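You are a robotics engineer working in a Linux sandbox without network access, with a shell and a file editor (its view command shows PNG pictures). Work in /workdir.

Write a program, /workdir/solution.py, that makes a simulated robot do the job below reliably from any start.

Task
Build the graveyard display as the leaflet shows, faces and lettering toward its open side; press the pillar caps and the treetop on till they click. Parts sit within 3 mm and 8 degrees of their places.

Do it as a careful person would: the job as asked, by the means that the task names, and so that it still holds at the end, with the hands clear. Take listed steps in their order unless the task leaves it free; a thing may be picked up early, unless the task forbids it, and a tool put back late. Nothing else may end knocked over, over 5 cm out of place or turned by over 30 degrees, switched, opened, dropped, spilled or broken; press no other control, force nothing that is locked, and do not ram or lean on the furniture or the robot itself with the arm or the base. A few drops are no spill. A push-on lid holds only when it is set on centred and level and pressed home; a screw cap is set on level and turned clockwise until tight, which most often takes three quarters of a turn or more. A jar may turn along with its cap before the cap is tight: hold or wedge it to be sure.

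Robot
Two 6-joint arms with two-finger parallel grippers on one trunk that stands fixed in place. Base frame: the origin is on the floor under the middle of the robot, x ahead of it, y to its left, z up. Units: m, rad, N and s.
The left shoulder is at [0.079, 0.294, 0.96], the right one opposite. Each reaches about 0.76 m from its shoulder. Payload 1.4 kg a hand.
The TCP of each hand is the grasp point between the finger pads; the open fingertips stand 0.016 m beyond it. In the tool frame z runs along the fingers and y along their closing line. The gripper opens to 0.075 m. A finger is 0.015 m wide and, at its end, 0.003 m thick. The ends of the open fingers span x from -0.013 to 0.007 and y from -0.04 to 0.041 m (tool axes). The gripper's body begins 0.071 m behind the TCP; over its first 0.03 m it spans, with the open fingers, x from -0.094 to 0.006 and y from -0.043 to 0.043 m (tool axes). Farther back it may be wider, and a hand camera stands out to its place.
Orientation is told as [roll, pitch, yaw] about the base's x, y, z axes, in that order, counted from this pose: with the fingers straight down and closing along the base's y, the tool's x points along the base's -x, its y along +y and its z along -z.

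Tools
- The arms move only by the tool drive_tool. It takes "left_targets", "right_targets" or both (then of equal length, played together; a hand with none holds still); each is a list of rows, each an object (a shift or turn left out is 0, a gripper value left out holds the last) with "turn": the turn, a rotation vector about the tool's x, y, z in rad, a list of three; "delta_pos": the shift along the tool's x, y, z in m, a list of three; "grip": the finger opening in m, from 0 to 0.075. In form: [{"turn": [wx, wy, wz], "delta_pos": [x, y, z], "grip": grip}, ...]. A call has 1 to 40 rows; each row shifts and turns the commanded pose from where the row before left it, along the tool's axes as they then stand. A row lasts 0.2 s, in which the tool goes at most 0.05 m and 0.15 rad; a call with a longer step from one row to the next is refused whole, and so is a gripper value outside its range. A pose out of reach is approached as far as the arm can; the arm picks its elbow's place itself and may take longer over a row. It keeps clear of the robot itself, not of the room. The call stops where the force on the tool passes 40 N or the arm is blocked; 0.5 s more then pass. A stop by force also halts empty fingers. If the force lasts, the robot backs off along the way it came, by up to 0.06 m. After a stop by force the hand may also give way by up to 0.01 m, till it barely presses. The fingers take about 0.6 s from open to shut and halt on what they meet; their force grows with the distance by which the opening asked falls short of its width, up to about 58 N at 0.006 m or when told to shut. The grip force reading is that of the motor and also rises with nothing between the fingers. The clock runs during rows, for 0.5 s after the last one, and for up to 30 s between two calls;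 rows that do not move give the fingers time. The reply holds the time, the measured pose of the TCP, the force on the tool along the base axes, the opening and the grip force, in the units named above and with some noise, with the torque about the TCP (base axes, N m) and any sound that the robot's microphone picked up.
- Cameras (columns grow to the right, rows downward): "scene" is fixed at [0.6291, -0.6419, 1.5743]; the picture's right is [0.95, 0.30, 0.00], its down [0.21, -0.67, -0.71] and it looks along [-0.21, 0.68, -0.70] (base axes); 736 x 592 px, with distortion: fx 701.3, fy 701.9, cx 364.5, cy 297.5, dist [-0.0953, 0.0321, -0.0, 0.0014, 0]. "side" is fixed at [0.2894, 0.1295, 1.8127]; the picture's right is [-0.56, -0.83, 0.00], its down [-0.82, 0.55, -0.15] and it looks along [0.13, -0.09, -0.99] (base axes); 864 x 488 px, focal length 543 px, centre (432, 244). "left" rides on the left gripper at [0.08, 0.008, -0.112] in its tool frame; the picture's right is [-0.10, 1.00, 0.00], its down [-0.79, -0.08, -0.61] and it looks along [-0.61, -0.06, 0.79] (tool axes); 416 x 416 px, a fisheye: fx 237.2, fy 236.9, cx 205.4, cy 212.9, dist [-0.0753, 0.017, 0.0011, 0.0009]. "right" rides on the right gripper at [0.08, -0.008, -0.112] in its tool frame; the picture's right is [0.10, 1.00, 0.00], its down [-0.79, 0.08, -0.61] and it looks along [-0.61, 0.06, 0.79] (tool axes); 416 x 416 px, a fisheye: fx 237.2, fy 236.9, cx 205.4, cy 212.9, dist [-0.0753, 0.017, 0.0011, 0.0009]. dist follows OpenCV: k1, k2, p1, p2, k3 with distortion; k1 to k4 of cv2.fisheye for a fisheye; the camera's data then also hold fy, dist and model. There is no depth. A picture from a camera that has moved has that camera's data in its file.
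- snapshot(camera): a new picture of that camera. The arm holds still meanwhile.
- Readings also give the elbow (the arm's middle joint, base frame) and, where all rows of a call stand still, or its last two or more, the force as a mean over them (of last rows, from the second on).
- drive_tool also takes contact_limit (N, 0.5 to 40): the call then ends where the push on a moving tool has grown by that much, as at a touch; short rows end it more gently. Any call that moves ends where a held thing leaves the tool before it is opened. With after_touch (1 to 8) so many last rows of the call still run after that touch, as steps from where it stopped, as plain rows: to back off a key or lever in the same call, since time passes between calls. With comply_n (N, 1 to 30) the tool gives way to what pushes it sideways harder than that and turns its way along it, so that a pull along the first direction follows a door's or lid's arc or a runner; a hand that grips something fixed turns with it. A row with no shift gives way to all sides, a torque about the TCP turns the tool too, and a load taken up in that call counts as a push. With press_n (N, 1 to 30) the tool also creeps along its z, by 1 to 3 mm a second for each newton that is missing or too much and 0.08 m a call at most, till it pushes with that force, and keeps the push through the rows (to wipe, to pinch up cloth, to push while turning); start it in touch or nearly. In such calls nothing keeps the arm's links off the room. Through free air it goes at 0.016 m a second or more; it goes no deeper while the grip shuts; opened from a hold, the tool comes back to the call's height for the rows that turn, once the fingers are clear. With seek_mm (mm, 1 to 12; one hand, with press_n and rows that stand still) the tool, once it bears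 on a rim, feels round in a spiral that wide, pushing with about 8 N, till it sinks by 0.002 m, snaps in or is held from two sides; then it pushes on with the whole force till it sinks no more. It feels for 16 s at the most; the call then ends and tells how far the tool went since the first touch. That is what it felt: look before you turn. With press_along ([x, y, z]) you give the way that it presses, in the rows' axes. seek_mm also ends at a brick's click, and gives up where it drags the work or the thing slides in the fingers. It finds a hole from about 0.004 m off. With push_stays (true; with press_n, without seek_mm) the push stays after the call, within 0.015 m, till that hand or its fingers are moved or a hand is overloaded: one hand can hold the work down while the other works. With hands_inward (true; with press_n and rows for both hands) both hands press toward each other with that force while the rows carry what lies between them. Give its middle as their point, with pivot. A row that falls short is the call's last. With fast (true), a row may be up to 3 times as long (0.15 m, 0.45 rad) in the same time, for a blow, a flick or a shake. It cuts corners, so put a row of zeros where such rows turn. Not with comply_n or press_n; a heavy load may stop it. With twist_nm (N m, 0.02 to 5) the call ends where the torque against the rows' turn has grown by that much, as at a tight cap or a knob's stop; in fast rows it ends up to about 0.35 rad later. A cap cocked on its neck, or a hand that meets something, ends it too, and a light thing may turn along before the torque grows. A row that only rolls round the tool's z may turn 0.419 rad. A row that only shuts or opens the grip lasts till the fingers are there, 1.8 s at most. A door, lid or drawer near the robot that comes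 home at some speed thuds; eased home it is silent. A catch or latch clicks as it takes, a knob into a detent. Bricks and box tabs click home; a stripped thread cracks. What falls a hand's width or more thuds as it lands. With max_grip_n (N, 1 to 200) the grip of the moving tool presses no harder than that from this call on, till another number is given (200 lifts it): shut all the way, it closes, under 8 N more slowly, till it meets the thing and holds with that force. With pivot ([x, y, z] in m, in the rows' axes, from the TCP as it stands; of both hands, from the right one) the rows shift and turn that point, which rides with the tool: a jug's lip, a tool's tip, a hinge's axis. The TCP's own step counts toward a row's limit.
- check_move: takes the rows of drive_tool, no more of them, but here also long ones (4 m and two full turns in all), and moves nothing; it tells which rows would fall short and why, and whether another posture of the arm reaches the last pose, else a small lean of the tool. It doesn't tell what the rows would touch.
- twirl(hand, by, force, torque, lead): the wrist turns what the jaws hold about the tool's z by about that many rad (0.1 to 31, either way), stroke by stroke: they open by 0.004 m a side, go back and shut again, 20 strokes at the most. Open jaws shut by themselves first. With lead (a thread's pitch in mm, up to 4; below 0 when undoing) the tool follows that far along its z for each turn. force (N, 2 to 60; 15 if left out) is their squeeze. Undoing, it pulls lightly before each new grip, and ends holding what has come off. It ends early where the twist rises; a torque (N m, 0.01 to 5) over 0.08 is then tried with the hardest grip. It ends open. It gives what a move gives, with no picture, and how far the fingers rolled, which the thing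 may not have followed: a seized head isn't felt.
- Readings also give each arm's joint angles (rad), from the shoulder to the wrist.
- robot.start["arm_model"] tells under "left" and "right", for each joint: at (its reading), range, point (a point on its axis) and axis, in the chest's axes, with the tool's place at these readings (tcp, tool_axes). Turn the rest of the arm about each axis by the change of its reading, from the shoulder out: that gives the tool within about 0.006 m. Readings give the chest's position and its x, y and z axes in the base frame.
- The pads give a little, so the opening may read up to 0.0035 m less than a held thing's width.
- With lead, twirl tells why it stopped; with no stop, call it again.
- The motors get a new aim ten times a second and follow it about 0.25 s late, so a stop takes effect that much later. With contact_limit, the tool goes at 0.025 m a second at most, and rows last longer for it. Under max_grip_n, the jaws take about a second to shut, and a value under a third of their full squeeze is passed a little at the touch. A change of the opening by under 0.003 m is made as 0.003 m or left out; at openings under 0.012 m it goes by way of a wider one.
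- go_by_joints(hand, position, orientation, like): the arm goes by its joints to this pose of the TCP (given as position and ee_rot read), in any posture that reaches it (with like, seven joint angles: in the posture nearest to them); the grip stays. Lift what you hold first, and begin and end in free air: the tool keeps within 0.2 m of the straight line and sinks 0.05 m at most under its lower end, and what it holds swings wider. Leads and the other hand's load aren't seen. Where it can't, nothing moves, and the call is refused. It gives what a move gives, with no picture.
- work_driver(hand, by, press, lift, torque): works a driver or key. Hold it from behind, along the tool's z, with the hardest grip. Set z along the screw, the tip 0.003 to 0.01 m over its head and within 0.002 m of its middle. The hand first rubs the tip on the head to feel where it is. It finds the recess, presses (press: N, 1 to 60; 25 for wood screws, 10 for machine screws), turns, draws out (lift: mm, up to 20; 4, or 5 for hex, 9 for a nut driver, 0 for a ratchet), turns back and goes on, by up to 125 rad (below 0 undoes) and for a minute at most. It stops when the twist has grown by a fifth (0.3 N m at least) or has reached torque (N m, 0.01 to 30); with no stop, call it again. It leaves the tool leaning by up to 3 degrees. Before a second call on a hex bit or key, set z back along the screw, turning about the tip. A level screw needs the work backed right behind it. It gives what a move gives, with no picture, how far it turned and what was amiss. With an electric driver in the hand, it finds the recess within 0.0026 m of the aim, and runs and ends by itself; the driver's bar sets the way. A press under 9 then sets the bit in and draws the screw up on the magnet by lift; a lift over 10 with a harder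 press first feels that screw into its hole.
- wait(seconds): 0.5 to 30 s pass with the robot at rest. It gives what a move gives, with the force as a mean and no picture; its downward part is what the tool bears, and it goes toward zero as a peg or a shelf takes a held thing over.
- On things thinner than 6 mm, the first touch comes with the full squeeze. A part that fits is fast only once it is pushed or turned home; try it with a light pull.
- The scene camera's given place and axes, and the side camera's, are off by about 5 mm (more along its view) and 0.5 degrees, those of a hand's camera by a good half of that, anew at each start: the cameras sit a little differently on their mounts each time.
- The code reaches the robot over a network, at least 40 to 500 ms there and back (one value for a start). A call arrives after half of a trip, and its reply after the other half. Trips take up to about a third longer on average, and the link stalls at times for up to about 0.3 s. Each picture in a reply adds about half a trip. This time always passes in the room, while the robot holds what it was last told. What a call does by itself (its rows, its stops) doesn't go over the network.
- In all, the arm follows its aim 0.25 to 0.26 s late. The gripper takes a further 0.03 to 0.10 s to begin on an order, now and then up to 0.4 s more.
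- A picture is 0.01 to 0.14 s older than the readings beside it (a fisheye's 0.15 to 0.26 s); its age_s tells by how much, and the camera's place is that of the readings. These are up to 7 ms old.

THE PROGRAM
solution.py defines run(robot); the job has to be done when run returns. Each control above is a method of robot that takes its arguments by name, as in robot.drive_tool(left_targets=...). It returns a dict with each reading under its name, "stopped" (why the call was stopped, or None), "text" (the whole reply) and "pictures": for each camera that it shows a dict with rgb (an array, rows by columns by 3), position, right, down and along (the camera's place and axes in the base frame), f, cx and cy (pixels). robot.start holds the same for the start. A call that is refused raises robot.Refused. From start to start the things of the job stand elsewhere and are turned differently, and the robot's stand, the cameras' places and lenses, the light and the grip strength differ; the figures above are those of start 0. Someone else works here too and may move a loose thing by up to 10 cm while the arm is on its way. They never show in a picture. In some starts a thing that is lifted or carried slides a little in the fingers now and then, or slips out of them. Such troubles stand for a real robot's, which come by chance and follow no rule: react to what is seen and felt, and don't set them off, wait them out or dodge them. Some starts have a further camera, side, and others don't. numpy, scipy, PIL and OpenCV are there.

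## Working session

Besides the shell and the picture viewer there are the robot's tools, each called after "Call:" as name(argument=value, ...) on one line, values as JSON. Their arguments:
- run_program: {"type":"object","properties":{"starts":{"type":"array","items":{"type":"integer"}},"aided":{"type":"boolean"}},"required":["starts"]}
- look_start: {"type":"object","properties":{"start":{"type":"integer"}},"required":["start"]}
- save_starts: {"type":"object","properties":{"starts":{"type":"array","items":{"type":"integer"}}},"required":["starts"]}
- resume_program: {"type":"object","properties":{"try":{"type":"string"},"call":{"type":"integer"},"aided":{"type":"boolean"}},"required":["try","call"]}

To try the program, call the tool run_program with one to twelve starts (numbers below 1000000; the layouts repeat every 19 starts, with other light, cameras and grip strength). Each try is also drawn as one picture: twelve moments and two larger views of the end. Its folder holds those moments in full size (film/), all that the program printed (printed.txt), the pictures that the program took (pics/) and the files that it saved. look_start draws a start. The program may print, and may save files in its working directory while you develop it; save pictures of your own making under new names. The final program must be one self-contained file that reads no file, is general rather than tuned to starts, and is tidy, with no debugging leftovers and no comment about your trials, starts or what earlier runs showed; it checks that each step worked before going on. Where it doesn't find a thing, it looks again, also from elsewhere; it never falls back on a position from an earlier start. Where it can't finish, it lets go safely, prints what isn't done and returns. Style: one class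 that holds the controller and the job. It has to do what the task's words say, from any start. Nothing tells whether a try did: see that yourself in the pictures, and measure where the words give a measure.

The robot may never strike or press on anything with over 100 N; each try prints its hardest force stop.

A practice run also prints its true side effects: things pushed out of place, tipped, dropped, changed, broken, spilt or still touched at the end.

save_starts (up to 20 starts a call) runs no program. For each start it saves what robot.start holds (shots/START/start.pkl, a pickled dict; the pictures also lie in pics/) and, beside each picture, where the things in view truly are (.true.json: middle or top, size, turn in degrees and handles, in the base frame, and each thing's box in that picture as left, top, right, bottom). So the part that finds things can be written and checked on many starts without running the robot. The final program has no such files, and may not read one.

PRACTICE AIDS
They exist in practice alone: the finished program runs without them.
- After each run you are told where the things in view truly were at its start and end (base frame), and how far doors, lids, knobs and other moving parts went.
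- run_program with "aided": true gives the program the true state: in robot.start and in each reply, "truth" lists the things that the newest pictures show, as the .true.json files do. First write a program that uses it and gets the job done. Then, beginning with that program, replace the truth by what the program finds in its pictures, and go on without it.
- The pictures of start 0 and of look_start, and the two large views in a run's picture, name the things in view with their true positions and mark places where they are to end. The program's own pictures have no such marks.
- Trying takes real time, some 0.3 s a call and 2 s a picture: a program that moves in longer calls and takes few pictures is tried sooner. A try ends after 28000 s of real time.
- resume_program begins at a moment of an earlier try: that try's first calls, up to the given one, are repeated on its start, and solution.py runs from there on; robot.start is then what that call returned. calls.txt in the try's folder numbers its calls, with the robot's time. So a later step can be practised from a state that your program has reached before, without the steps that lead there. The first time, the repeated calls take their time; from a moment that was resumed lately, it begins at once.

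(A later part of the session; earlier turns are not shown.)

```bash
cd /workdir; cat src/g_plan.py; cat src/b_shapes.py
```

```text
    # ------------------------------------------------------------ planning

    def obstacles(self, without=()):
        """All that an arm must keep clear of, but for the table's top and the other arm."""
        out, margin = [make_obstacle(BEAM, np.eye(4), 0.02)], 5 * MM / (1 + 2 * (self.busy.failures if self.busy else 0))
        if not self.rack.lost:
            out.append(make_obstacle(FURNITURE, self.where(self.rack), margin))
        return out + [make_obstacle(thing.kind.bulk, self.where(thing), margin * (thing is self.leaflet))
                      for thing in self.things if thing not in without and not thing.lost]

    def other(self, arm):
        return self.arms[arm is self.arms[0]]

    def arm_obstacle(self, arm, posture, gap, margin):
        middles, radii = self.arm_balls(arm, posture[None], gap, False)
        corners = middles[:, 0].T[:, None] + radii[:, None, None] * np.vstack([np.eye(3), -np.eye(3)])
        return make_obstacle(model([solid(corners.reshape(-1, 3) / MM, "hand")]), np.eye(4), margin)

    @staticmethod
    def posture(arm):
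        return arm.angles + flaw_table(arm.side, arm.angles, arm.way) @ arm.flaws

    @staticmethod
    def arm_balls(arm, postures, gap, fine, load=None):
        frames = arm.root.place @ arm_frames(arm.side, postures)
        groups = LINK_BALLS + [(6, hand_balls([arm.side], gap, fine))]
        if load is not None:
            groups.append((6, np.c_[load, np.zeros(len(load))]))
        return (np.concatenate([carried(frames[:, link], balls) for link, balls in groups], 2),
                np.concatenate([balls[:, 3] for _, balls in groups]).astype(np.float32))

    def room_for(self, arm, postures, gap, obstacles, fine=True, load=None, horizon=0.012):
        """The room that the arm has in each posture. The fingertips may come closer to the table than to things."""
        middles, radii = self.arm_balls(arm, postures, gap, fine, load)
        heights = middles[2] - radii - TABLE
        over_table = np.where((radii > 0) | (not fine), heights, np.minimum(3 * heights + MM, heights + 6 * MM)).min(1)
        from_root = (np.hypot(*(middles[:2, :, 13:] - arm.root.place[:2, 3, None, None])) - radii[13:] - 0.085).min(1)
        return np.min([over_table, from_root, clearance(middles, radii, obstacles, horizon)], 0)

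    @staticmethod
    def strain(arm, tools):
        """Postures for tool poses, and a cost that grows without bound toward the ends of the arm's range."""
        postures, spare = solve_arm(arm.side, inverse(arm.root.place) @ tools)
        margin = np.minimum(postures - JOINT_LOW - np.maximum(arm.flaws[6:12], 0),
                            JOINT_HIGH - postures + np.minimum(arm.flaws[6:12], 0)).min(-1)
        with np.errstate(divide="ignore"):
            cost = 0.05 / np.maximum(margin - 0.03, 0) + 0.08 / np.sqrt(np.maximum(spare - 0.5 * MM, 0))
        return postures, cost

    def make_station(self, grasps, place, care=1.0, extra=0.0, source=False, seat=None):
        """A pose at which a thing is taken up or put down, with hopeful costs of all grasps of both arms there."""
        tools = place @ grasps.tools
        slant = np.abs((place @ grasps.held)[..., 2, 1])
        hopeful = (slant < (0.5 if source else 0.3)) & (tools[..., 2, 2] < -0.15) & (source | ~grasps.leaning)
        tools = tools[hopeful]
        lowest = np.min([tools[:, 2] @ point - radius for point, radius in (
            ((0.0885, 0, -0.123, 1), 0.02), ((-0.097, 0, -0.065, 1), 0.008), ((0, 0, 0.015, 1), 0))], 0)
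        shared = ((grasps.costs + extra + 12 * slant)[hopeful] + care * 2.5 * (1 + tools[:, 2, 2])
                  + np.where(lowest < TABLE, np.inf, 0))
        if seat and seat.kind.name == "cap" and not source:
            overhang = np.linalg.norm(tools[:, :2] @ (-0.044, 0, -0.24, 1) - place[:2, 3], axis=1)
            shared += np.where(overhang < 0.08, (overhang / 0.06) ** 4, np.inf)
        costs = np.full((2,) + hopeful.shape, np.inf, np.float32)
        for row, arm in zip(costs, self.arms):
            row[hopeful] = shared + care * self.strain(arm, tools)[1]
        return Record(place=place, costs=costs, checked=np.isinf(costs), best=costs.min(2), settles=None, seat=seat,
                      rise=max(STAND_OFF, seat.depth + HOVER) if seat else STAND_OFF)

    def source_station(self, thing, grasps):
        """The station at which a thing is now. After failures chance has a say in the grasp."""
        seat = next((seat for seat in SEATS if seat.kind is thing.kind and self.occupant(seat) is thing), None)
        whims = self.chance.exponential(0.6 * thing.failures, (len(grasps.costs), 1))
        station = self.make_station(grasps, self.where(thing), 0.5, whims, True, seat)
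        for index, arm in enumerate(self.arms):
            if arm.held is thing:
                station.costs[:], station.checked[:] = np.inf, True
                station.costs[(index, *arm.grasp)] = 0
                station.best = station.costs.min(2)
        return station

    def check_station(self, station, grasps, index, beyond, obstacles):
        """Replace the most promising hopeful costs of one arm at a station by true ones."""
        arm = self.arms[index]
        promise = np.where(station.checked[index], np.inf, station.costs[index] + beyond[:, None]).ravel()
        chosen = np.argsort(promise)[:40]
        families, variants = np.unravel_index(chosen[np.isfinite(promise[chosen])], grasps.costs.shape)
        for opening in np.unique(grasps.openings[families, variants]):
            at = tuple(k[grasps.openings[families, variants] == opening] for k in (families, variants))
            ways = approaches(station.place @ grasps.tools[at], station.rise)
            postures, strain = self.strain(arm, ways)
            room = self.room_for(arm, postures.reshape(-1, 6), opening, obstacles).reshape(len(ways), -1).min(0)
            with np.errstate(divide="ignore"):
                station.costs[index][at] += 3 * MM / np.maximum(room - 0.7 * MM, 0) - 0.26 + 0.2 * (strain.max(0) - strain[0])
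            station.checked[index][at] = True
        station.best = station.costs.min(2)

    def free_spots(self, thing, obstacles):
        """Roomy spots on the table: one near each arm and one between them."""
        grid = np.stack(np.meshgrid(np.arange(-0.08, 0.48, 0.01), np.arange(-0.205, 0.05, 0.01), [0.008]), -1)
        points = apply(self.where(self.rack), grid.reshape(-1, 3))
        room = clearance(points.T[..., None], np.zeros(1), obstacles + self.reserved, 0.07) - thing.shape.radius
        spots = []
        for wish in ((0.42, 0.2), (0.42, -0.2), (0.38, 0.0)):
            score = np.where(room > 0.008, room - 0.2 * np.linalg.norm(points[:, :2] - wish, axis=1), -np.inf)
            for spot in spots:
                score[np.linalg.norm(points[:, :2] - spot, axis=1) < 0.05] = -np.inf
            if np.isfinite(score.max()):
                spots.append(points[score.argmax(), :2])
        return spots

    def stopovers(self, thing, grasps, obstacles):
        """Stations where the thing can be set down and taken anew: on the table or, for a fence, in the rack."""
        kind, stations = thing.kind, []
        if kind.name == "fence":
            return [self.make_station(grasps, self.seat_pose(slot), seat=slot) for slot in SLOTS
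                    if slot.kind is kind and not self.occupant(slot)]
        now, held = self.where(thing)[2, :3], thing.parent in self.arms
        ups = [Z] + (kind.rests[1:] if held or now[2] < -0.5 else [now] if now[2] < 0.9 else [])
        for x, y in self.free_spots(thing, obstacles):
            for up in ups:
                for yaw in np.arange(0, 360 / kind.turns if up is Z else 360, 30) * DEG:
                    place = resting(thing.shape, rot_z(yaw) @ turn(least_turn(up, Z)), x, y)
                    stations.append(self.make_station(grasps, place, 0.5, 0.0 if up is Z else 0.5))
                if up is Z and now[2] < 0.5 and kind.rights:
                    upright = stations[-1]
                    for yaw in np.arange(0, 360, 30) * DEG:
                        for lean in np.array([X, Y][:1 if kind.turns == ROUND else 2]) * kind.rights * DEG:
                            stations.append(self.make_station(grasps, resting(thing.shape, rot_z(yaw) @ turn(lean), x, y), 0.5, 1.0))
                            stations[-1].settles = upright
        return stations

    def plan(self, things, goals=None, seat=None, ignored=()):
        """The first move of the cheapest way to bring one of the things to a goal pose or else to any free spot."""
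        moves = []
        for indirect in (False, True):
            for thing in things:
                grasps, obstacles = grasp_table(thing.kind), self.obstacles([thing, *ignored])
                stops = self.stopovers(thing, grasps, self.obstacles([thing])) if indirect or goals is None else []
                ends = stops if goals is None else [self.make_station(grasps, goal, seat=seat) for goal in goals]
                move = ends and self.cheapest(grasps, self.source_station(thing, grasps), stops * indirect, ends, obstacles)
                if move:
                    move.thing = thing
                    moves.append(move)
            if goals is None or min((move.cost for move in moves), default=np.inf) < 7:
                break
        return min(moves, key=lambda move: move.cost, default=None)

    def make_room(self, things, goals, seat):
        """A move that takes a loose part out of the way of the hand that is to fetch one of the things."""
        ends = np.array([self.where(things[0])] + ([self.seat_pose(seat)] if seat else []))[:, :3, 3]
        loose = [thing for thing in self.parts if not thing.lost and thing not in [*things, *self.seated.values()]]
        loose.sort(key=lambda thing: np.linalg.norm(ends - self.where(thing)[:3, 3], axis=1).min())
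        for count in (1, 2, 4, 8):
            move = self.plan(things, goals, seat, loose[:count])
            if move:
                postures = self.strain(move.arm, approaches(np.array([self.where(move.thing) @ move.grasp, move.tool]), move.lift))[0]
                blockers = [thing for thing in loose[:count] if self.room_for(move.arm, postures.reshape(-1, 6), move.opening, [
                    make_obstacle(thing.kind.bulk, self.where(thing))]).min() < 2 * MM]
                self.reserved += [self.arm_obstacle(move.arm, posture, move.opening, 0.01) for posture in postures[0]]
                return self.plan(blockers) if blockers else move
        return None

    def cheapest(self, grasps, source, stops, ends, obstacles):
        for _ in range(60):
            layers = [(ends, np.zeros(len(ends)))]
            onward = [np.min([end.best for end in ends], 0)]
            for _ in range(3 if stops else 0):
                layers.append((stops, np.array([((stop.settles or stop).best + onward[-1]).min() + 2 for stop in stops])))
                onward.append(np.min([stop.best + value for stop, value in zip(*layers[-1])], 0))
            totals = [(source.best + cost).min() for cost in onward]
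            if not np.isfinite(min(totals)):
                return None
            station, moves, sure = source, [], True
            for level in range(int(np.argmin(totals)), -1, -1):
                index, family = np.unravel_index((station.best + onward[level]).argmin(), station.best.shape)
                stations, values = layers[level]
                target = stations[np.argmin([other.best[index, family] for other in stations] + values)]
                taking, putting = (s.costs[index, family].argmin() for s in (station, target))
                move = make_move(self.arms[index], grasps, family, taking)
                move.cost, move.lift, move.seat, move.goal = min(totals), station.rise, target.seat, target.place
                move.tool = target.place @ grasps.tools[family, putting]
                moves.append(move)
                for one, variant, beyond in ((station, taking, onward[level]), (target, putting, station.best)):
                    if not one.checked[index, family, variant]:
                        sure = False
                        self.check_station(one, grasps, index, beyond[index], obstacles)
                station = target.settles or target
            if sure:
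                return moves[0]
        return None

    def route(self, arm, goal, gap):
        """Postures that lead to the goal posture clear of everything, or None."""
        start, other = self.posture(arm), self.other(arm)
        obstacles = self.obstacles([arm.held]) + [self.arm_obstacle(other, self.posture(other), other.gap, 0.03)]
        load = apply(arm.held.place, arm.held.kind.points) if arm.held else None
        weights = np.array([0.5, 0.5, 0.4, 0.25, 0.2, 0.08])

        def room(postures):
            return self.room_for(arm, postures, gap, obstacles, False, load, 0.03)

        share, lift, fold = self.chance.random((3, 90, 1))
        share = np.clip(2 * share - 0.5, 0, 1)
        nodes = (start + share * (goal - start) + lift ** 2 * [0, -0.9, 0, 0, 0, 0]
                 + (1.3 * fold - 0.3) * lift * [0, -0.4, 0.9, -0.6, 0, 0])
        nodes[60:] += self.chance.normal(size=(30, 6)) * [0.2, 0.1, 0.1, 0.3, 0.3, 0.4]
        nodes = np.clip(nodes, JOINT_LOW + 0.12, JOINT_HIGH - 0.12)
        nodes = np.vstack([start, goal, nodes[room(nodes) > 0.02]])
        at_ends = room(nodes[:2])
        lengths = np.linalg.norm((nodes[:, None] - nodes) * weights, axis=-1)
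        costs, checked = lengths + 0.04, set()
        for _ in range(150):
            total, before = shortest_path(costs, indices=1, return_predecessors=True)
            if total[0] > 100:
                return None
            path = [0]
            while path[-1] != 1:
                path.append(before[path[-1]])
            legs = [leg for leg in zip(path, path[1:]) if leg not in checked]
            if not legs:
                return nodes[path]
            for a, b in legs:
                postures = np.linspace(nodes[a], nodes[b], int(lengths[a, b] / 0.012) + 2)
                from_ends = np.linalg.norm((postures[:, None] - nodes[:2]) * weights, axis=-1)
                wanted = np.minimum(0.028, (at_ends + 0.35 * from_ends).min(1))
                lack = np.max(wanted - room(postures))
                costs[a, b] = costs[b, a] = costs[a, b] + (1000 if lack > max(0.3 * at_ends.min(), 0.002) + 0.003 else 15 * max(lack, 0))
                checked |= {(a, b), (b, a)}
        return None

# ---------------------------------------------------------------- models (sizes in mm)

# Tones of the paints, less the table's: logarithms of brightness, of red over green and of blue over green.
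PAINTS = {
    "table": (0, 0, 0), "grass": (-0.56, -0.025, -0.435), "bare": (-0.6, 0.28, -0.35), "peg": (-0.1, 0.26, -0.36),
    "label": (0.32, 0.16, -0.21), "text": (-0.1, 0.17, -0.21), "stone": (-0.3, 0.105, -0.045),
    "groove": (-0.9, 0.1, -0.045), "ink": (-1.1, 0.12, -0.06), "writing": (-0.6, 0.1, -0.045),
    "iron": (-1.25, 0.13, -0.09), "bark": (-1.15, 0.27, -0.19), "soil": (-1.25, 0.18, -0.2),
    "moss": (-1.15, -0.085, -0.66), "orange": (-0.2, 0.78, -0.87), "yellow": (0.05, 0.24, -1.08),
    "stalk": (-0.9, 0.15, -0.62), "white": (0.25, 0.115, -0.06), "hair": (-0.8, 1.12, -0.14),
    "dress": (-0.95, 0.52, 0.67), "wood": (-0.05, 0.31, -0.38), "hand": (-1.15, 0.13, -0.08),
    "paper": (0.35, 0.13, -0.09), "other": (0, 0.13, -0.09),
}
PAINT_TONES = np.array(list(PAINTS.values()), np.float32)
CLUTTER = list(PAINTS).index("paper")


def solid(points, paint, holes=()):
    """The convex hull of points, less the solids in holes."""
    points = np.asarray(points, float) * MM
    hull = ConvexHull(points)
    planes = hull.equations[np.sort(np.unique(np.round(hull.equations, 5), axis=0, return_index=True)[1])]
    corners = points[hull.vertices]
    outline = corners
    if np.ptp(points, axis=0).max() > 40 * MM and len(corners) <= 16:
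        outline = np.concatenate([(corners[:, None] * k + corners * (1 - k)).reshape(-1, 3) for k in (0.25, 0.5)])
    return Record(normals=planes[:, :3], offsets=-planes[:, 3], corners=corners, outline=outline,
                  triangles=points[hull.simplices], paint=list(PAINTS).index(paint), holes=holes)


def moved(solids, place):
    out = []
    for part in solids:
        normals = part.normals @ place[:3, :3].T
        out.append(Record(normals=normals, offsets=part.offsets + normals @ place[:3, 3],
                          corners=apply(place, part.corners), outline=apply(place, part.outline),
                          triangles=apply(place, part.triangles), paint=part.paint,
                          holes=moved(part.holes, place)))
    return out


def block(x, y, width, depth, low, high):
    return [(x + i * width / 2, y + j * depth / 2, z) for i in (-1, 1) for j in (-1, 1) for z in (low, high)]


def lathe(profile, x=0.0, y=0.0, sides=20):
    """Points of a body of revolution about z, from (radius, height) pairs."""
    angles = (np.arange(sides) + 0.5) * 2 * np.pi / sides
    grow = 2 / (1 + np.cos(np.pi / sides))
    return [(x + grow * r * np.cos(a), y + grow * r * np.sin(a), z) for r, z in profile for a in angles]


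def egg(centre, radii, sides=12):
    rings = (np.arange(sides // 2) + 0.5) * 2 * np.pi / sides
    return np.array(lathe(zip(np.sin(rings), np.cos(rings)), sides=sides)) * np.multiply(radii, 1.02) + centre


def limb(start, end, start_radius, end_radius, sides=8):
    axis = np.subtract(end, start)
    onto = Rotation.align_vectors([axis], [UP])[0].as_matrix()
    profile = [(0.6 * start_radius, -0.6 * start_radius), (start_radius, 0), (end_radius, norm(axis)),
               (0.6 * end_radius, norm(axis) + 0.6 * end_radius)]
    return np.array(lathe(profile, sides=sides)) @ onto.T + start


def model(solids):
    """Solids gathered into one shape, with tables over all their faces."""
    normals, paints = [], []
    for part in solids:
        for piece, sign in [(part, 1)] + [(hole, -1) for hole in part.holes]:
            piece.first = len(paints)
            normals.append(sign * piece.normals)
            paints += [piece.paint] * len(piece.normals)
    corners = np.concatenate([part.corners for part in solids])
    low, high = corners.min(0), corners.max(0)
    steps = np.linspace(0, 1, 5 if norm(high - low) > 0.1 else 2)
    frame = low + (high - low) * np.stack(np.meshgrid(steps, steps, steps), -1).reshape(-1, 3)
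    return Record(solids=solids, normals=np.concatenate(normals), paints=np.array(paints), low=low, high=high,
                  frame=frame, corners=corners, radius=norm(high - low) / 2, middle=(low + high) / 2)


def thinned(points, spacing):
    return points[np.unique(np.round(points / spacing), axis=0, return_index=True)[1]]


def skin(shape, spacing):
    """Points all over the outside of a shape."""
    points = [shape.corners]
    for triangle in np.concatenate([part.triangles for part in shape.solids]):
        count = int(np.ptp(triangle, axis=0).max() / (0.7 * spacing)) + 1
        if count > 1:
            i, j = np.triu_indices(count + 1)
            points.append(np.stack([i, j - i, count - j], 1) @ triangle / count)
    return thinned(np.concatenate(points), spacing)


def dotted(shape, count):
    """Dots spread evenly over the outside of a shape, each with its paint and its patch's area as a normal."""
    triangles = np.concatenate([part.triangles for part in shape.solids])
    owners = np.repeat(np.arange(len(shape.solids)), [len(part.triangles) for part in shape.solids])
    normals = np.cross(triangles[:, 1] - triangles[:, 0], triangles[:, 2] - triangles[:, 0]) / 2
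    areas = np.linalg.norm(normals, axis=1)
    chosen = np.searchsorted(np.cumsum(areas), (np.arange(count) + 0.5) / count * areas.sum())
    a, b = np.outer([0.7549, 0.5698], np.arange(count) + 0.5) % 1
    points = np.einsum("kn,nkj->nj", [1 - np.sqrt(a), np.sqrt(a) * b, np.sqrt(a) * (1 - b)], triangles[chosen])
    normals, owners = normals[chosen] / areas[chosen, None], owners[chosen]
    middles = np.array([part.corners.mean(0) for part in shape.solids])
    normals *= np.sign(np.sum(normals * (points - middles[owners]), 1))[:, None]
    paints = np.array([part.paint for part in shape.solids])[owners]
    for hole in [hole for part in shape.solids for hole in part.holes]:
        paints[depth_outside([hole], points) < 0] = hole.paint
    kept = depth_outside(shape.solids, points + 1e-5 * normals) > 0
    return Record(points=points[kept].T.astype(np.float32), paints=paints[kept], middle=shape.middle,
                  normals=(normals[kept].T * areas.sum() / count).astype(np.float32))


def depth_outside(solids, points):
    """How far each point lies outside the nearest of the solids (a little less near their edges)."""
    return np.min([(part.normals @ points.T - part.offsets[:, None]).max(0) for part in solids], 0)
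```

```bash
cd /workdir; cat src/h_handle.py
```

```text
    # ------------------------------------------------------------ handling

    def travel(self, arm, tool, gap=None, rest=0):
        """Bring the tool to a pose by a clear route, setting the fingers on the way."""
        goal = solve_arm(arm.side, inverse(arm.root.place) @ tool)[0]
        postures = self.route(arm, goal, arm.gap if gap is None else gap)
        if postures is None:
            raise RuntimeError("no clear route")
        path, before = [], arm.angles
        for posture in postures[1:]:
            q = posture - arm.flaws[6:12]
            q = posture - flaw_table(arm.side, q, np.sign(q - before)) @ arm.flaws
            rows = int(np.max(np.abs(q - before) / [0.05, 0.06, 0.07, 0.1, 0.1, 0.1])) + 2
            path += [before + (q - before) * (0.5 - 0.5 * np.cos(np.pi * k / rows)) for k in range(1, rows + 1)]
            before = q
        arm.parked = False
        self.follow(arm, path, rest, **({} if gap is None else {"grip": gap}))
        if norm(self.where(arm)[:3, 3] - tool[:3, 3]) > 0.012:
            raise RuntimeError("the arm did not get through")

    def park(self, arm):
        if not arm.parked:
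            self.travel(arm, pose((0.28, 0.45 * arm.side, 0.98), hand_turn(0, 15 * DEG)))
            arm.parked = True

    def retreat(self, arm):
        """Draw the hand up out of whatever stands on the table."""
        if not arm.held and self.where(arm)[2, 3] < TABLE + 0.08:
            self.glide(arm, self.where(arm) @ pose(-Z * 0.025), 3)
        rise = TABLE + 0.11 + 0.03 * bool(arm.held) - self.where(arm)[2, 3]
        tools = np.array([shifted(self.where(arm), Z * share * rise) for share in (1, 0.75, 0.5, 0.25)])
        fitting = np.isfinite(self.strain(arm, tools)[1])
        if rise > 0.005 and fitting.any():
            self.glide(arm, tools[fitting.argmax()], 5)

    def check_room(self, arm, tool, gap, without):
        """Make sure that the arm can take this pose as things are known to stand now."""
        postures, strain = self.strain(arm, tool[None])
        if not np.isfinite(strain[0]) or self.room_for(arm, postures, gap, self.obstacles(without))[0] < -0.5 * MM:
            raise RuntimeError("there is no room for the hand")

    def widest(self, thing, move):
        """The widest useful opening with which the fingers get to a thing."""
        postures = self.strain(move.arm, self.where(thing) @ move.grasp @ np.array([pose(-Z * back) for back in (0, 0.015, 0.03)]))[0]
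        obstacles = self.obstacles([thing])
        room = self.room_for(move.arm, postures, move.opening, obstacles).min()
        for extra in (10 * MM, 6 * MM, 3 * MM):
            if self.room_for(move.arm, postures, move.opening + extra, obstacles).min() > min(room - 0.2 * MM, (OPENING + extra) / 2):
                return min(move.opening + extra, WIDE)
        return move.opening

    def approach(self, arm, tool):
        """Bring the tool to a pose along its fingers, trimming its course on the way. Tells whether it got there."""
        trim = np.zeros(3)
        for allowed in (2 * MM, 2 * MM, 3.5 * MM):
            for back in (0.6, 0.3, 0):
                goal = tool @ pose(-Z * back * STAND_OFF)
                self.glide(arm, shifted(goal, -trim), 4, 1, free=False)
                error = (self.where(arm) - goal)[:3, 3]
                trim = np.clip(trim + 0.6 * error * (norm(error) < 7 * MM), -5 * MM, 5 * MM)
                self.note("landed", difference(self.where(arm), goal), arm)
            if norm(error) < allowed:
                return True
            self.glide(arm, tool @ pose(-Z * STAND_OFF), 4)
            if norm(error) > 7 * MM:
                break
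        return False

    def reach(self, thing, move):
        """Bring the fingers to a thing, after a last look at it."""
        arm, gap = move.arm, move.opening and self.widest(thing, move)
        self.park(self.other(arm))
        self.travel(arm, self.where(thing) @ move.grasp @ pose(-Z * STAND_OFF), gap, 3)
        view = self.snapshot(arm)
        if thing is self.plinth or thing.parent is self.plinth:
            self.need_plinth(view)
        if thing is not self.plinth:
            self.loosen(thing, (0.5, 0.5, 0, 0, 0, 1))
            self.find_again(view, thing, (6, 6, 2, 3, 3, 10))
        self.notice_gaps(view)
        tool = self.where(thing) @ move.grasp
        self.check_room(arm, tool, gap, [thing, None if gap else self.seated.get("trunk")])
        if not self.approach(arm, tool):
            self.shake(thing)
            raise RuntimeError(f"the fingers do not get to the {thing.kind.name}")

    def shake(self, thing):
        """Allow that the fingers have pushed a thing aside or askew."""
        self.loosen(thing, (3, 3, 0, 0, 0, 3) if thing is self.plinth else (3, 3, 0.5, 5, 5, 6))

    def pinch(self, thing, move):
        arm = move.arm
        self.reach(thing, move)
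        self.set_grip(arm, 0, max_grip_n=5 if move.leaning else 200)
        self.note("grip", arm, move)
        if not -4.5 * MM < arm.gap - move.width < (12 if move.leaning else 4) * MM:
            self.release(arm, move.opening)
            self.shake(thing)
            raise RuntimeError(f"the fingers did not get the {thing.kind.name}")

    def take(self, thing, move):
        """Pinch a thing as the move says and lift it. A slanting pinch stays light until the thing is out of its slot."""
        arm = move.arm
        self.pinch(thing, move)
        across = self.where(thing)[:3, 1]
        lift = move.lift * (Z - 0.6 * move.leaning * across * (across @ self.where(arm)[:3, 2]))
        self.unseat(thing)
        self.attach(thing, arm)
        held = thing.place @ move.held
        middle = apply(held, move.spot)
        thing.place = shifted(turned_about(thing.place, middle, least_turn(held[:3, 1], Y)), -Y * middle[1])
        settled = thing.slot.start + np.array([1, 3, 5])
        self.covariance[settled] = self.covariance[:, settled] = 0
        arm.held, arm.pinch, arm.grasp = thing, middle * [1, 0, 1], move.choice
        self.loosen(thing, (1.5, 0.25, 2.5, 0.7, 4, 0.7) if move.leaning else (0.3, 0.25, 0.3, 0.7, 1, 0.7), arm.pinch)
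        self.glide(arm, shifted(self.where(arm), lift), 8 if move.leaning else 5, 3)
        if move.leaning:
            self.note("leaned", arm.gap * 1e3, self.where(thing)[2, 3] * 1e3)
            self.send(arm, [arm.command] * 3, grip=0, max_grip_n=200)
        self.track_held(self.snapshot(arm))

    def release(self, arm, gap):
        """Let go and draw the hand back along its fingers."""
        if arm.held:
            self.attach(arm.held, None)
            arm.held = None
        if gap:
            self.set_grip(arm, gap)
        self.glide(arm, self.where(arm) @ pose(-Z * STAND_OFF), 4, 3)

    def track_held(self, view):
        """Find how the held thing lies in the fingers now."""
        arm, thing = view.arm, view.arm.held
        self.loosen(thing, (0.15, 0.03, 0.15, 0.1, 0.3, 0.1), arm.pinch)
        if arm.gap < 1.2 * MM:
            self.attach(thing, None)
            self.lose(thing)
            arm.held = None
            raise RuntimeError(f"the {thing.kind.name} is not in the fingers")
        for slack in ((1, 0.1, 3, 0.5, 4, 0.5), (4, 0.5, 5, 3, 20, 3)):
            if self.track(view, thing, slack, arm.pinch):
                return
        raise RuntimeError(f"the {thing.kind.name} is not held as it should be")

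    def put_down(self, thing, move):
        """Set the held thing on the table."""
        arm = move.arm
        goal = move.tool @ inverse(move.held)
        self.travel(arm, shifted(goal, Z * 0.03) @ inverse(thing.place), rest=3)
        view = self.snapshot(arm)
        self.loosen(thing, (0.15, 0.03, 0.15, 0.1, 0.3, 0.1), arm.pinch)
        self.track(view, thing, (1, 0.1, 3, 0.5, 4, 0.5), arm.pinch)
        self.glide(arm, shifted(goal, -Z * 0.5 * MM) @ inverse(thing.place), 6, 1, free=False)
        self.release(arm, move.width + OPENING)
        if lean_of(thing.place) < (thing.kind.rights + 8) * DEG:
            middle = apply(thing.place, thing.shape.middle)
            upright = turn(least_turn(thing.place[:3, 2], Z)) @ thing.place[:3, :3]
            self.reset(thing, None, resting(thing.shape, upright, *middle[:2]), (2, 2, 0.1, 0.1, 0.1, 3))
        else:
            self.loosen(thing, (1.5, 1.5, 1, 3, 3, 4))
        self.find_again(self.snapshot(arm), thing, (6, 6, 1, 5, 5, 10))

    def seat_pose(self, seat):
        """Where a seat truly is, given how the parts that carry it stand."""
        place = self.where(getattr(self, seat.base)) @ seat.place
        tops = [apply(self.where(self.seated[name]), (0, 0, 0.06)) for name in seat.on if name in self.seated]
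        if tops and len(tops) == len(seat.on):
            place[:2, 3] = np.mean(tops, 0)[:2]
        if len(tops) == 2:
            place[:3, :3] = rot_z(np.arctan2(*(tops[1] - tops[0])[1::-1]))
        return place

    def need_plinth(self, view):
        """Track the plinth in a view that must show it. If it has been moved, all plans are void."""
        before = self.where(self.plinth)
        if not self.watch_plinth(view) and self.plinth.lost or norm(self.where(self.plinth)[:3, 3] - before[:3, 3]) > 0.012:
            raise RuntimeError("the plinth is not where it was")

    def sight_seat(self, arm, seat):
        view = self.snapshot(arm)
        self.track_held(view)
        if seat.base == "plinth":
            self.need_plinth(view)
        else:
            self.track(view, getattr(self, seat.base), np.zeros(6))
        for name in seat.on:
            self.loosen(self.seated[name], (0.1, 0.1, 0, 0.15, 0.15, 0.3))
            self.find_again(view, self.seated[name], (0.3, 0.3, 0.3, 2, 2, 2))

    def likely_gap(self, thing, seat, misses):
        """The shift from the seat that is most likely to fit, given the tool poses that did not."""
        base = getattr(self, seat.base)
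        slope = both(self.where(base)[:3, :3]) @ self.relate(base, thing)[1]
        spread = (slope @ self.covariance @ slope.T)[:2, :2]
        grid = np.stack(np.meshgrid(*[np.arange(-24, 25) * 0.25 * MM] * 2), -1)
        belief = 0
        for share, wider in ((0.7, spread + np.eye(2) * (0.35 * MM) ** 2), (0.3, 6 * spread + np.eye(2) * (0.8 * MM) ** 2)):
            belief += share / np.sqrt(np.linalg.det(wider)) * np.exp(-0.5 * np.sum(grid @ np.linalg.inv(wider) * grid, -1))
        middle = self.seat_pose(seat)[:2, 3]
        for miss in misses:
            tried = (self.where(base) @ miss @ thing.place)[:2, 3] - middle
            belief *= 1 - 0.6 * np.exp(-0.5 * np.sum((grid - tried) ** 2, -1) / (0.55 * MM) ** 2)
        return np.r_[grid.reshape(-1, 2)[blurred(belief, 2.5).argmax()], 0]

    def insert(self, thing, seat, move):
        """Lower the held thing into its seat. Where it meets the rim, lift it and try again."""
        arm, base = move.arm, getattr(self, seat.base)
        spin = pose(rotation=self.seat_pose(seat)[:3, :3].T @ (move.tool @ inverse(move.held))[:3, :3])

        def tool(height, aside=np.zeros(3)):
            return shifted(self.seat_pose(seat) @ spin, aside + Z * height) @ inverse(thing.place)

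        def offset():
            return self.where(thing)[:3, 3] - self.seat_pose(seat)[:3, 3]

        def lower(height, rows):
            self.glide(arm, shifted(aim, Z * (height - offset()[2] + (self.where(arm) - aim)[2, 3])), rows, 1, free=False)

        rim = seat.depth
        self.travel(arm, tool(rim + HOVER), rest=3)
        self.sight_seat(arm, seat)
        self.check_room(arm, tool(0), move.width, [thing])
        trim, gain, misses = np.zeros(3), 0.8, []
        for attempt in range(18):
            looking = attempt % 6 == 0
            height = rim + (7 if looking else 0.5) * MM
            aside = self.likely_gap(thing, seat, misses)
            aim = tool(height, aside - trim)
            self.land(arm, aim, self.seat_pose(seat)[:3, 3] + Z * height, Z * 12 * MM, 3 if looking else 1)
            error = (offset() - aside - Z * height) * [1, 1, looking]
            self.note("hover", offset(), aside, seat, arm)
            trim, gain = trim + gain * error, max(0.3, gain / (1 + gain))
            if looking:
                self.sight_seat(arm, seat)
            elif norm(error) < 1.8 * MM:
                misses.append(self.relate(base, arm)[0])
                lower(max(rim - 7 * MM, -2 * MM), 4)
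                misses.append(self.relate(base, arm)[0])
                self.note("try", offset(), aside, seat, arm)
                if seat.kind.name == "cap":
                    thing.fast = offset()[2] < rim - 1.5 * MM and self.click(arm, thing.place[:3, 3], self.where(thing)[:3, 3])
                    if thing.fast:
                        return
                elif offset()[2] < rim - 3 * MM:
                    lower(-4 * MM, 3 + int(offset()[2] / 0.008))
                    self.note("down", offset(), aside, seat, arm)
                    if offset()[2] < 5 * MM or seat.clicks:
                        return
                    lower(rim + 3 * MM, 3)
                elif len(misses) <= 2:
                    touching = self.relate(base, thing)[0]
                    touching[2, 3] += rim - 0.7 * MM - offset()[2]
                    self.fuse([sighting(base, thing, touching, np.diag([0, 0, (0.7 * MM) ** -2, 0, 0, 0]))])
        self.glide(arm, tool(rim + HOVER), 3)
        raise RuntimeError(f"the {thing.kind.name} does not go in")

    def click(self, arm, tip, over, hardest=34):
        """Press down ever harder with a point of the tool, keeping it over a point. Tells whether something clicked."""
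        start = shifted(self.where(arm), (over - apply(self.where(arm), tip)) * [1, 1, 0])
        point, trim, heard = apply(start, tip), np.zeros(3), self.clicks
        for force in range(6, hardest + 1, 4):
            drift = apply(self.where(arm), tip) - point
            trim -= 0.6 * drift * [1, 1, 0]
            reply = self.press(arm, self.readings_for(arm, shifted(start, trim + drift * Z)), -Z * force, point)
            self.note("press", force, (apply(self.where(arm), tip) - point) / MM, arm.force, reply["stopped"], self.clicks - heard)
            if self.clicks > heard or reply["stopped"]:
                break
        self.press(arm, arm.angles, np.zeros(3), point)
        return self.clicks > heard

    def place(self, thing, seat, move):
        """Put the held thing into a seat, let go and see how it stands."""
        arm, base = move.arm, getattr(self, seat.base)
        self.insert(thing, seat, move)
        self.release(arm, move.width + OPENING)
        loose = seat.clicks and not thing.fast
        place = inverse(self.where(base)) @ pose(self.seat_pose(seat)[:3, 3] + Z * 3 * MM * loose, rot_z(yaw_of(thing.place)))
        self.reset(thing, base, place, (0.7, 0.7, 2, 2, 2, 3) if loose else (0.3, 0.3, 0.3, 1, 1, 2))
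        view = self.snapshot(arm)
        self.watch_plinth(view)
        if thing.fast:
            self.track(view, thing, (1, 1, 1, 2, 2, 2))
        else:
            self.find_again(view, thing, (3, 3, 5, 6, 6, 6))
        self.note("placed", thing, seat, self.sits(thing, seat))
        if not self.sits(thing, seat):
            raise RuntimeError(f"the {thing.kind.name} does not sit well")

    def sits(self, thing, seat):
        """Whether a part is in its seat; one that is yet to be pressed on may still stand higher."""
        place, goal = self.where(thing), self.seat_pose(seat)
        step = (place[:3, 3] - goal[:3, 3]) / MM
        spin = 0 if thing.kind.name == "treetop" else wrap(yaw_of(place) - yaw_of(goal), 2 * np.pi / thing.kind.turns)
        if seat.clicks:
            return thing.fast or norm(step[:2]) < 3 and step[2] < 7
        return (thing.faced and norm(step[:2]) < 2.5 and abs(step[2]) < 2 and lean_of(place) < 6 * DEG
                and (thing.kind.turns == ROUND or abs(spin) < 4.5 * DEG))

    def carry(self, things, goals=None, seat=None):
        """Make the next move toward bringing one of the things to a goal pose, or out of the way."""
        self.busy = things[0]
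        move = self.plan(things, goals, seat)
        if not move and self.busy.failures and self.busy.parent not in self.arms:
            move = self.make_room(things, goals, seat)
        if not move:
            raise RuntimeError(f"no way to move the {self.busy.kind.name}")
        thing = self.busy = move.thing
        self.note("plan", thing, seat.name if seat else "aside " + thing.kind.name, move)
        if not move.arm.held:
            self.take(thing, move)
        if move.seat:
            self.place(thing, move.seat, move)
        else:
            self.put_down(thing, move)

    def press_treetop(self, seat):
        """Press the treetop on with the shut fingers in its fork, holding the trunk upright."""
        tree = self.busy = self.seated[seat.name]
        options, obstacles = [], self.obstacles([tree, self.seated["trunk"]])
        for arm in self.arms:
            tools = self.where(tree) @ FORK_PRESSES
            postures, strain = self.strain(arm, np.array([tools, tools @ pose(-Z * STAND_OFF)]))
            costs = strain.max(0) + np.where(self.room_for(arm, postures[0], 0, obstacles) > 2 * MM, 0, np.inf)
            costs += 0.4 * (np.arange(len(tools)) > 1) + self.chance.exponential(0.3 * tree.failures, len(tools))
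            options += [Record(arm=arm, grasp=grasp, opening=0, cost=cost) for grasp, cost in zip(FORK_PRESSES, costs)]
        move = min(options, key=lambda move: move.cost)
        if not np.isfinite(move.cost):
            raise RuntimeError("the treetop is out of reach")
        self.note("fork", move.arm.name, move.cost)
        self.reach(tree, move)
        home = pose((self.where(self.plinth) @ seat.place)[:3, 3], rot_z(yaw_of(self.where(tree))))
        tree.fast |= self.click(move.arm, FINGERTIPS, apply(home, FORK), 10 if tree.fast else 34)
        self.release(move.arm, 0)
        self.reset(tree, self.plinth, inverse(self.where(self.plinth)) @ home, (1.5, 1.5, 0.5 if tree.fast else 2.5, 2, 2, 3))
        view = self.snapshot(move.arm)
        self.watch_plinth(view)
        if not self.track(view, tree, (6, 6, 2, 6, 6, 8)) and not tree.fast:
            self.lose(tree)
        self.note("placed", tree, seat, tree.fast)
        if not self.done(seat):
            raise RuntimeError("the treetop is not on yet")
```

```bash
cd /workdir; cat src/i_job.py; cat tools/dry.py
```

```text
    # ------------------------------------------------------------ moving the plinth within reach

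    def hardship(self, places):
        """For poses of the plinth: how hard the arms would find it to fill the open seats."""
        roots = np.array([arm.root.place[:2, 3] for arm in self.arms])
        fetching = (np.maximum(np.linalg.norm(roots - self.where(self.rack)[:2, 3], axis=1) - 0.56, 0) / 0.05) ** 2
        total = np.zeros(len(places))
        for seat in SEATS:
            if self.done(seat):
                continue
            if seat.kind.name == "fence":
                strains = [self.strain(arm, (places @ seat.place)[:, None] @ FENCE_HOLDS)[1].min(1) for arm in self.arms]
                total += np.minimum(np.min(strains + (fetching - fetching.min())[:, None], 0), 30)
            else:
                distances = np.linalg.norm((places @ seat.place)[:, None, :2, 3] - roots, axis=-1).min(1)
                total += (np.maximum(distances - (0.5 if seat.clicks else 0.54), 0) / (0.04 if seat.clicks else 0.06)) ** 2
        return total

    def better_place(self):
        """A shift of the plinth that is worth making and the parts in its way, or None."""
        here, bench = self.where(self.plinth), self.where(self.rack)
        now = self.hardship(here[None])[0]
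        if now < (12 if self.drags else 5):
            return None
        grid = np.stack(np.meshgrid(np.arange(-0.03, 0.42, 0.01), np.arange(-0.175, 0.02, 0.01), [0]), -1).reshape(-1, 3)
        shifts = (apply(bench, grid) - here[:3, 3]) * [1, 1, 0]
        places = np.array([shifted(here, shift) for shift in shifts])
        corners = (inverse(bench) @ places) @ np.array([(x * MM, y * MM, 0, 1) for x, y in CORNERS.values()]).T
        costs = self.hardship(places) + 6 * np.linalg.norm(shifts, axis=1) + (np.maximum(-0.225 - corners[:, 1].min(1), 0) / 0.015) ** 4
        shifts, costs = shifts[costs < now], costs[costs < now]
        ways = np.linspace(0, 1, 7)[:, None, None, None] * (shifts @ here[:3, :3])[:, None, :2]
        blockers = []
        for thing in self.things:
            points = thinned(apply(inverse(here) @ self.where(thing), thing.kind.points)[:, :2], 0.012)
            if thing is self.leaflet:
                points = apply(inverse(here) @ self.where(thing), np.linspace((-0.21, 0, 0), (0.21, 0, 0), 30))[:, :2]
            if thing.lost or thing is self.plinth or thing.parent is self.plinth:
                continue
            room = np.abs(points - ways).max(-1).min(-1) - 0.084
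            if thing in self.parts and thing.parent is None:
                blocking = (room.min(0) < np.minimum(0.012, room[0] - 0.002)) | (room[-1] < 0.012)
                blockers.append((thing, blocking))
                costs = costs + 0.7 * blocking
            else:
                costs = costs + np.where(room.min(0) < np.minimum(0.008, room[0] - 0.001), np.inf, 0)
        if not len(costs) or costs.min() > now - 2:
            return None
        best = costs.argmin()
        self.note("drag", shifts[best] * 1e3, now, costs[best], [thing.kind.name for thing, blocking in blockers if blocking[best]])
        return shifts[best], [thing for thing, blocking in blockers if blocking[best]]

    def drag(self, shift):
        """Slide the plinth, holding it by two free pegs or by a part that stands in a square pocket."""
        self.busy, options = self.plinth, []
        riders = [thing for thing in self.things if thing is self.plinth or thing.parent is self.plinth]
        carriers = {name for seat in SEATS if seat.name in self.seated for name in seat.on}
        for handle in [self.plinth] + [thing for name, thing in self.seated.items() if name not in carriers
                                       and thing.kind.name in ("mound", "headstone", "pillar")]:
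            grasps = grasp_table(handle.kind)
            station = self.source_station(handle, grasps)
            station.costs += self.make_station(grasps, shifted(station.place, shift)).costs
            station.checked = np.isinf(station.costs)
            for index, arm in enumerate(self.arms):
                self.check_station(station, grasps, index, np.zeros(len(grasps.costs)), self.obstacles([handle]))
                costs = np.where(station.checked[index], station.costs[index], np.inf)
                for choice in zip(*np.unravel_index(np.argsort(costs, None)[:5], costs.shape)):
                    move = make_move(arm, grasps, *choice)
                    move.thing, move.cost = handle, costs[choice]
                    postures = self.strain(arm, (shifted(station.place, shift) @ move.grasp)[None])[0]
                    if np.isfinite(move.cost) and self.room_for(arm, postures, move.opening, self.obstacles(riders))[0] > 2 * MM:
                        options.append(move)
        if not options:
            raise RuntimeError("the plinth cannot be brought within reach")
        move = min(options, key=lambda move: move.cost)
        self.note("handle", move.thing.kind.name, move.arm.name, move.cost, move.width * 1e3)
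        self.pinch(move.thing, move)
        arm, start = move.arm, self.where(move.arm)
        self.glide(arm, shifted(start, shift), 4 + int(norm(shift) / 0.008), 1, free=False)
        place = self.where(arm) @ inverse(start) @ self.where(self.plinth)
        self.reset(self.plinth, None, pose((*place[:2, 3], TABLE), rot_z(yaw_of(place))), (2, 2, 0, 0, 0, 2))
        self.release(arm, move.opening)
        self.drags += 1
        self.need_plinth(self.snapshot(arm))

    # ------------------------------------------------------------ the job

    def done(self, seat):
        thing = self.seated.get(seat.name)
        if thing and seat.name == "treetop":
            return thing.fast and norm((thing.place[:3, 3] - seat.place[:3, 3])[:2]) < 2.5 * MM
        return bool(thing)

    def take_stock(self):
        """Count the parts as seated that sit in their seats."""
        for seat in SEATS:
            thing = self.occupant(seat)
            if (seat.name not in self.seated and thing and self.sits(thing, seat) and all(name in self.seated for name in seat.on)
                    and (thing.fast or seat.kind.name != "cap")):
                self.attach(thing, self.plinth)
                self.seated[seat.name] = thing

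    def audit(self):
        """Look at the display from several sides and count out the parts that do not sit as they should."""
        seats = [seat for seat in SEATS if seat.name in self.seated]
        middles = np.array([apply(self.where(self.seated[seat.name]), seat.kind.shape.middle) for seat in seats])
        votes = Counter()
        for view in islice(self.views_of(middles + Z * 0.012, np.ones((len(seats), len(SIDES))), self.arms, 0.18), 4):
            for seat in seats:
                thing = self.seated.get(seat.name)
                if thing:
                    expect(view, self.scene(view, self.parts))
                    whole = self.in_sight(view, thing)
                    expect(view, self.scene(view, [thing]))
                    if self.in_sight(view, thing) > max(150, 0.6 * whole):
                        self.loosen(thing, (0.3, 0.3, 0.3, 0.7, 0.7, 2))
                        votes[seat.name] += 1 if self.track(view, thing, (2, 2, 3, 4, 4, 10)) else -1
        carriers = {name for seat in seats for name in seat.on}
        for seat in seats:
            thing = self.seated.get(seat.name)
            if thing:
                self.note("placed", thing, seat, self.sits(thing, seat), votes[seat.name])
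            if thing and not thing.fast and seat.name not in carriers:
                if votes[seat.name] < 0:
                    self.lose(thing)
                elif not self.sits(thing, seat):
                    self.unseat(thing)

    def fill(self, seat):
        """Make the next move toward filling a seat."""
        things = [arm.held for arm in self.arms if arm.held] or [
            thing for thing in self.parts if thing.kind is seat.kind and not thing.lost and thing not in self.seated.values()]
        if not things:
            raise RuntimeError(f"no {seat.kind.name} is to be found")
        if not things[0].faced and things[0].parent not in self.arms:
            self.busy = things[0]
            self.inspect(things[0])
        if things[0].faced:
            spins = FACE_SPINS[::3] if seat.name == "treetop" else FACE_SPINS[:1]
            self.carry(things, self.seat_pose(seat) @ spins, seat)
        else:
            spots = self.free_spots(things[0], self.obstacles(things))
            self.carry(things, [pose((x, y, TABLE), rot_z(yaw * DEG)) for x, y in spots for yaw in (-110, -90, -70)])

    def step(self):
        """Do the next thing that the job needs. Tells whether there was any."""
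        self.busy, self.reserved = None, []
        held = [arm.held for arm in self.arms if arm.held]
        if not self.surveyed:
            self.survey()
            return True
        if self.plinth.lost:
            self.search(self.plinth)
            return True
        self.take_stock()
        seat = next((seat for seat in SEATS if not self.done(seat)), None)
        stage = "whole" if seat is None else "inside" if seat.kind.name == "pillar" else None
        lost = [thing for thing in self.parts if thing.lost and thing.searches < (4 if seat and thing.kind is seat.kind else 2)]
        strays = [thing for thing in self.parts if not thing.lost and thing not in self.seated.values() and not held
                  and np.all(np.abs(apply(self.relate(self.plinth, thing)[0], thing.shape.middle)[:2]) < 0.09)]
        patience = len(self.seated) + sum(thing.failures for thing in self.parts)
        better = seat and self.plinth.failures < 3 + patience and self.better_place()
        if better:
            swept = [apply(shifted(self.where(self.plinth), k * better[0]), self.plinth.shape.solids[0].corners) for k in (0, 1)]
            self.reserved = [make_obstacle(model([solid(np.vstack(swept) / MM, "grass")]), np.eye(4), 0.012)]
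        if held and (better or seat is None or held[0].kind is not seat.kind or held[0].failures % 2 == 0):
            self.carry(held)
        elif lost and not held:
            self.search(min(lost, key=lambda thing: thing.searches))
        elif stage and stage not in self.audited and not held:
            self.audit()
            if all(self.done(other) for other in SEATS[:SEATS.index(seat) if seat else None]):
                self.audited.add(stage)
        elif seat is None:
            return False
        elif any(thing.kind is not seat.kind for thing in strays):
            self.carry([thing for thing in strays if thing.kind is not seat.kind][:1])
        elif better and better[1]:
            self.carry(better[1])
        elif better:
            self.drag(better[0])
        elif seat.name in self.seated:
            self.press_treetop(seat)
        else:
            self.fill(seat)
        return True

    def build(self):
        """Work until the display stands, or until too much has gone wrong."""
        troubles = 0
        for _ in range(140):
            self.note("keep", "")
            try:
                if not self.step():
                    break
            except (RuntimeError, self.robot.Refused) as trouble:
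                self.note("trouble", str(trouble))
                troubles += 1
                if self.busy:
                    self.busy.failures += 1
                for arm in self.arms:
                    self.retreat(arm)
                if troubles > 30:
                    break
        self.finish()

    def finish(self):
        """Let go, draw both hands clear and say what is not done."""
        for arm in self.arms:
            if arm.held:
                lowest = apply(self.where(arm.held), arm.held.shape.corners)[:, 2].min()
                self.glide(arm, shifted(self.where(arm), Z * (TABLE - lowest)), 12, free=False, contact_limit=8)
                self.release(arm, arm.gap + OPENING)
            self.retreat(arm)
        for arm in self.arms:
            self.park(arm)
        undone = [seat.name for seat in SEATS if not self.done(seat)]
        print("Not done: " + ", ".join(undone) + "." if undone else "The graveyard display is built.")
exec(open('/workdir/tools/off.py').read())
os.chdir('/workdir/tmp/out')
class Dry(Dev):
    quiet=True
    def follow(s,arm,path,rest=0,free=True,**o):
        arm.angles=arm.command=path[-1]; s.robot.n+=1
        if o.get('grip') is not None: arm.gap=o['grip']
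        return {'stopped':None}
    def send(s,arm,commands,grip=None,**o):
        if grip is not None: arm.gap=grip or s.width
    def pinch(s,thing,move): s.width=move.width; Builder.pinch(s,thing,move)
    def snapshot(s,arm): return None
    def track(s,*a): return True
    def track_held(s,*a): pass
    def watch_plinth(s,v): return True
    def notice_gaps(s,v): pass
    def inspect(s,t):
        if t.signs[36]>t.signs[0]+.3 and t.kind.name=='headstone': t.place=t.place@FACE_SPINS[36]
        t.faced=True
    def audit(s): pass
    def search(s,t): t.searches+=1
    def keep(s,tag): pass
    def click(s,*a): return True
    def insert(s,thing,seat,move):
        arm=move.arm; goal=s.seat_pose(seat)@pose(rotation=s.seat_pose(seat)[:3,:3].T@(move.tool@inverse(move.held))[:3,:3])@inverse(thing.place)
        s.travel(arm,shifted(goal,Z*(seat.depth+HOVER))); s.check_room(arm,goal,move.width,[thing]); s.glide(arm,goal); thing.fast=seat.kind.name=='cap'
    def note(s,what,*a):
        if what=='trouble':
            s.log.append(a[0]+':'+(s.busy.kind.name if s.busy else ''))
            if len(s.log)>s.stop: raise KeyboardInterrupt
        if what=='plan': s.costs.append((a[1],a[2].cost))
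        if what in('plan','trouble','drag','handle','fork') and not s.quiet: Dev.note(s,what,*a)
def dry(run,n=None,quiet=True,stop=8,go=True):
    fs=sorted(glob.glob(f'/workdir/runs/{run}/state_*.pkl')); f=[x for x in fs if int(x[-8:-4])>=25][0] if n is None else [x for x in fs if int(x[-8:-4])<=n][-1]
    s=restored(Dry,NoRobot(),f); s.quiet,s.log,s.costs,s.stop,s.surveyed=quiet,[],[],stop,True
    for a in s.arms: a.doubt=DRIFT
    for t in s.things: t.failures=0 if n is None else t.failures
    if not go: return s
    t0=time.process_time()
    try: s.build()
    except KeyboardInterrupt: print('gave up at',next(x.name for x in SEATS if not s.done(x)))
    print(run,'moves',len(s.costs),'drags',s.drags,'cpu %.0f'%(time.process_time()-t0),dict(Counter(s.log)),[(n,round(float(c))) for n,c in s.costs if c>4],flush=True)
    return s
RUNS={0:'037_start0',1:'037_start1',2:'037_start2',5:'037_start5',7:'033_start7',9:'037_start9',13:'037_start13',15:'033_start15'}
if __name__=='__main__' and 'dry.py' in sys.argv[0]:
    for k in [int(x) for x in sys.argv[1:] if x!='v'] or RUNS: dry(RUNS[k],quiet='v' not in sys.argv)
def why(s,t,st=None,top=6):
    g=grasp_table(t.kind); st=st or s.source_station(t,g); obs=s.obstacles([t]); names=['beam','furn']+[x.kind.name for x in s.things if x is not t and not x.lost]
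    print(t.kind.name,f1(st.place[:3,3]*1e3),'up',f1(st.place[2,:3]),'yaw %.0f'%(yaw_of(st.place)/DEG),'hopeful',np.isfinite(st.costs).sum((1,2)))
    for i,arm in enumerate(s.arms):
        I=np.argwhere(np.isfinite(st.costs[i])); I=I[s.chance.permutation(len(I))[:400]]; rows=[]
        for f,v in I:
            T=st.place@g.tools[f,v]; P,strain=s.strain(arm,approaches(T[None],st.rise)[:,0]); rows.append((s.room_for(arm,P,g.openings[f,v],obs).min()-9*np.isinf(strain.max()),f,v,T,P,strain))
        rows.sort(key=lambda r:-r[0]); seen=set()
        for r,f,v,T,P,strain in rows:
            k=(round(lean_of(T),1),round(np.arctan2(T[1,2],T[0,2]),1))
            if k in seen or len(seen)>=top: continue
            seen.add(k); own=s.room_for(arm,P,g.openings[f,v],[])
            print('  ',arm.name,'tilt %.0f bear %.0f z%.0f'%(180-lean_of(T)/DEG,np.arctan2(T[1,2],T[0,2])/DEG,apply(g.held[f,v],g.spots[f])[2]*1e3),'strain %.1f %.1f'%(strain[0],strain.max()),'tab %.1f'%(own.min()*1e3),[(n,round(float(q.min())*1e3),int(q.argmin())) for n,o in zip(names,obs) for q in [s.room_for(arm,P,g.openings[f,v],[o])] if q.min()<min(own.min()-1e-4,.003)][:3])
```

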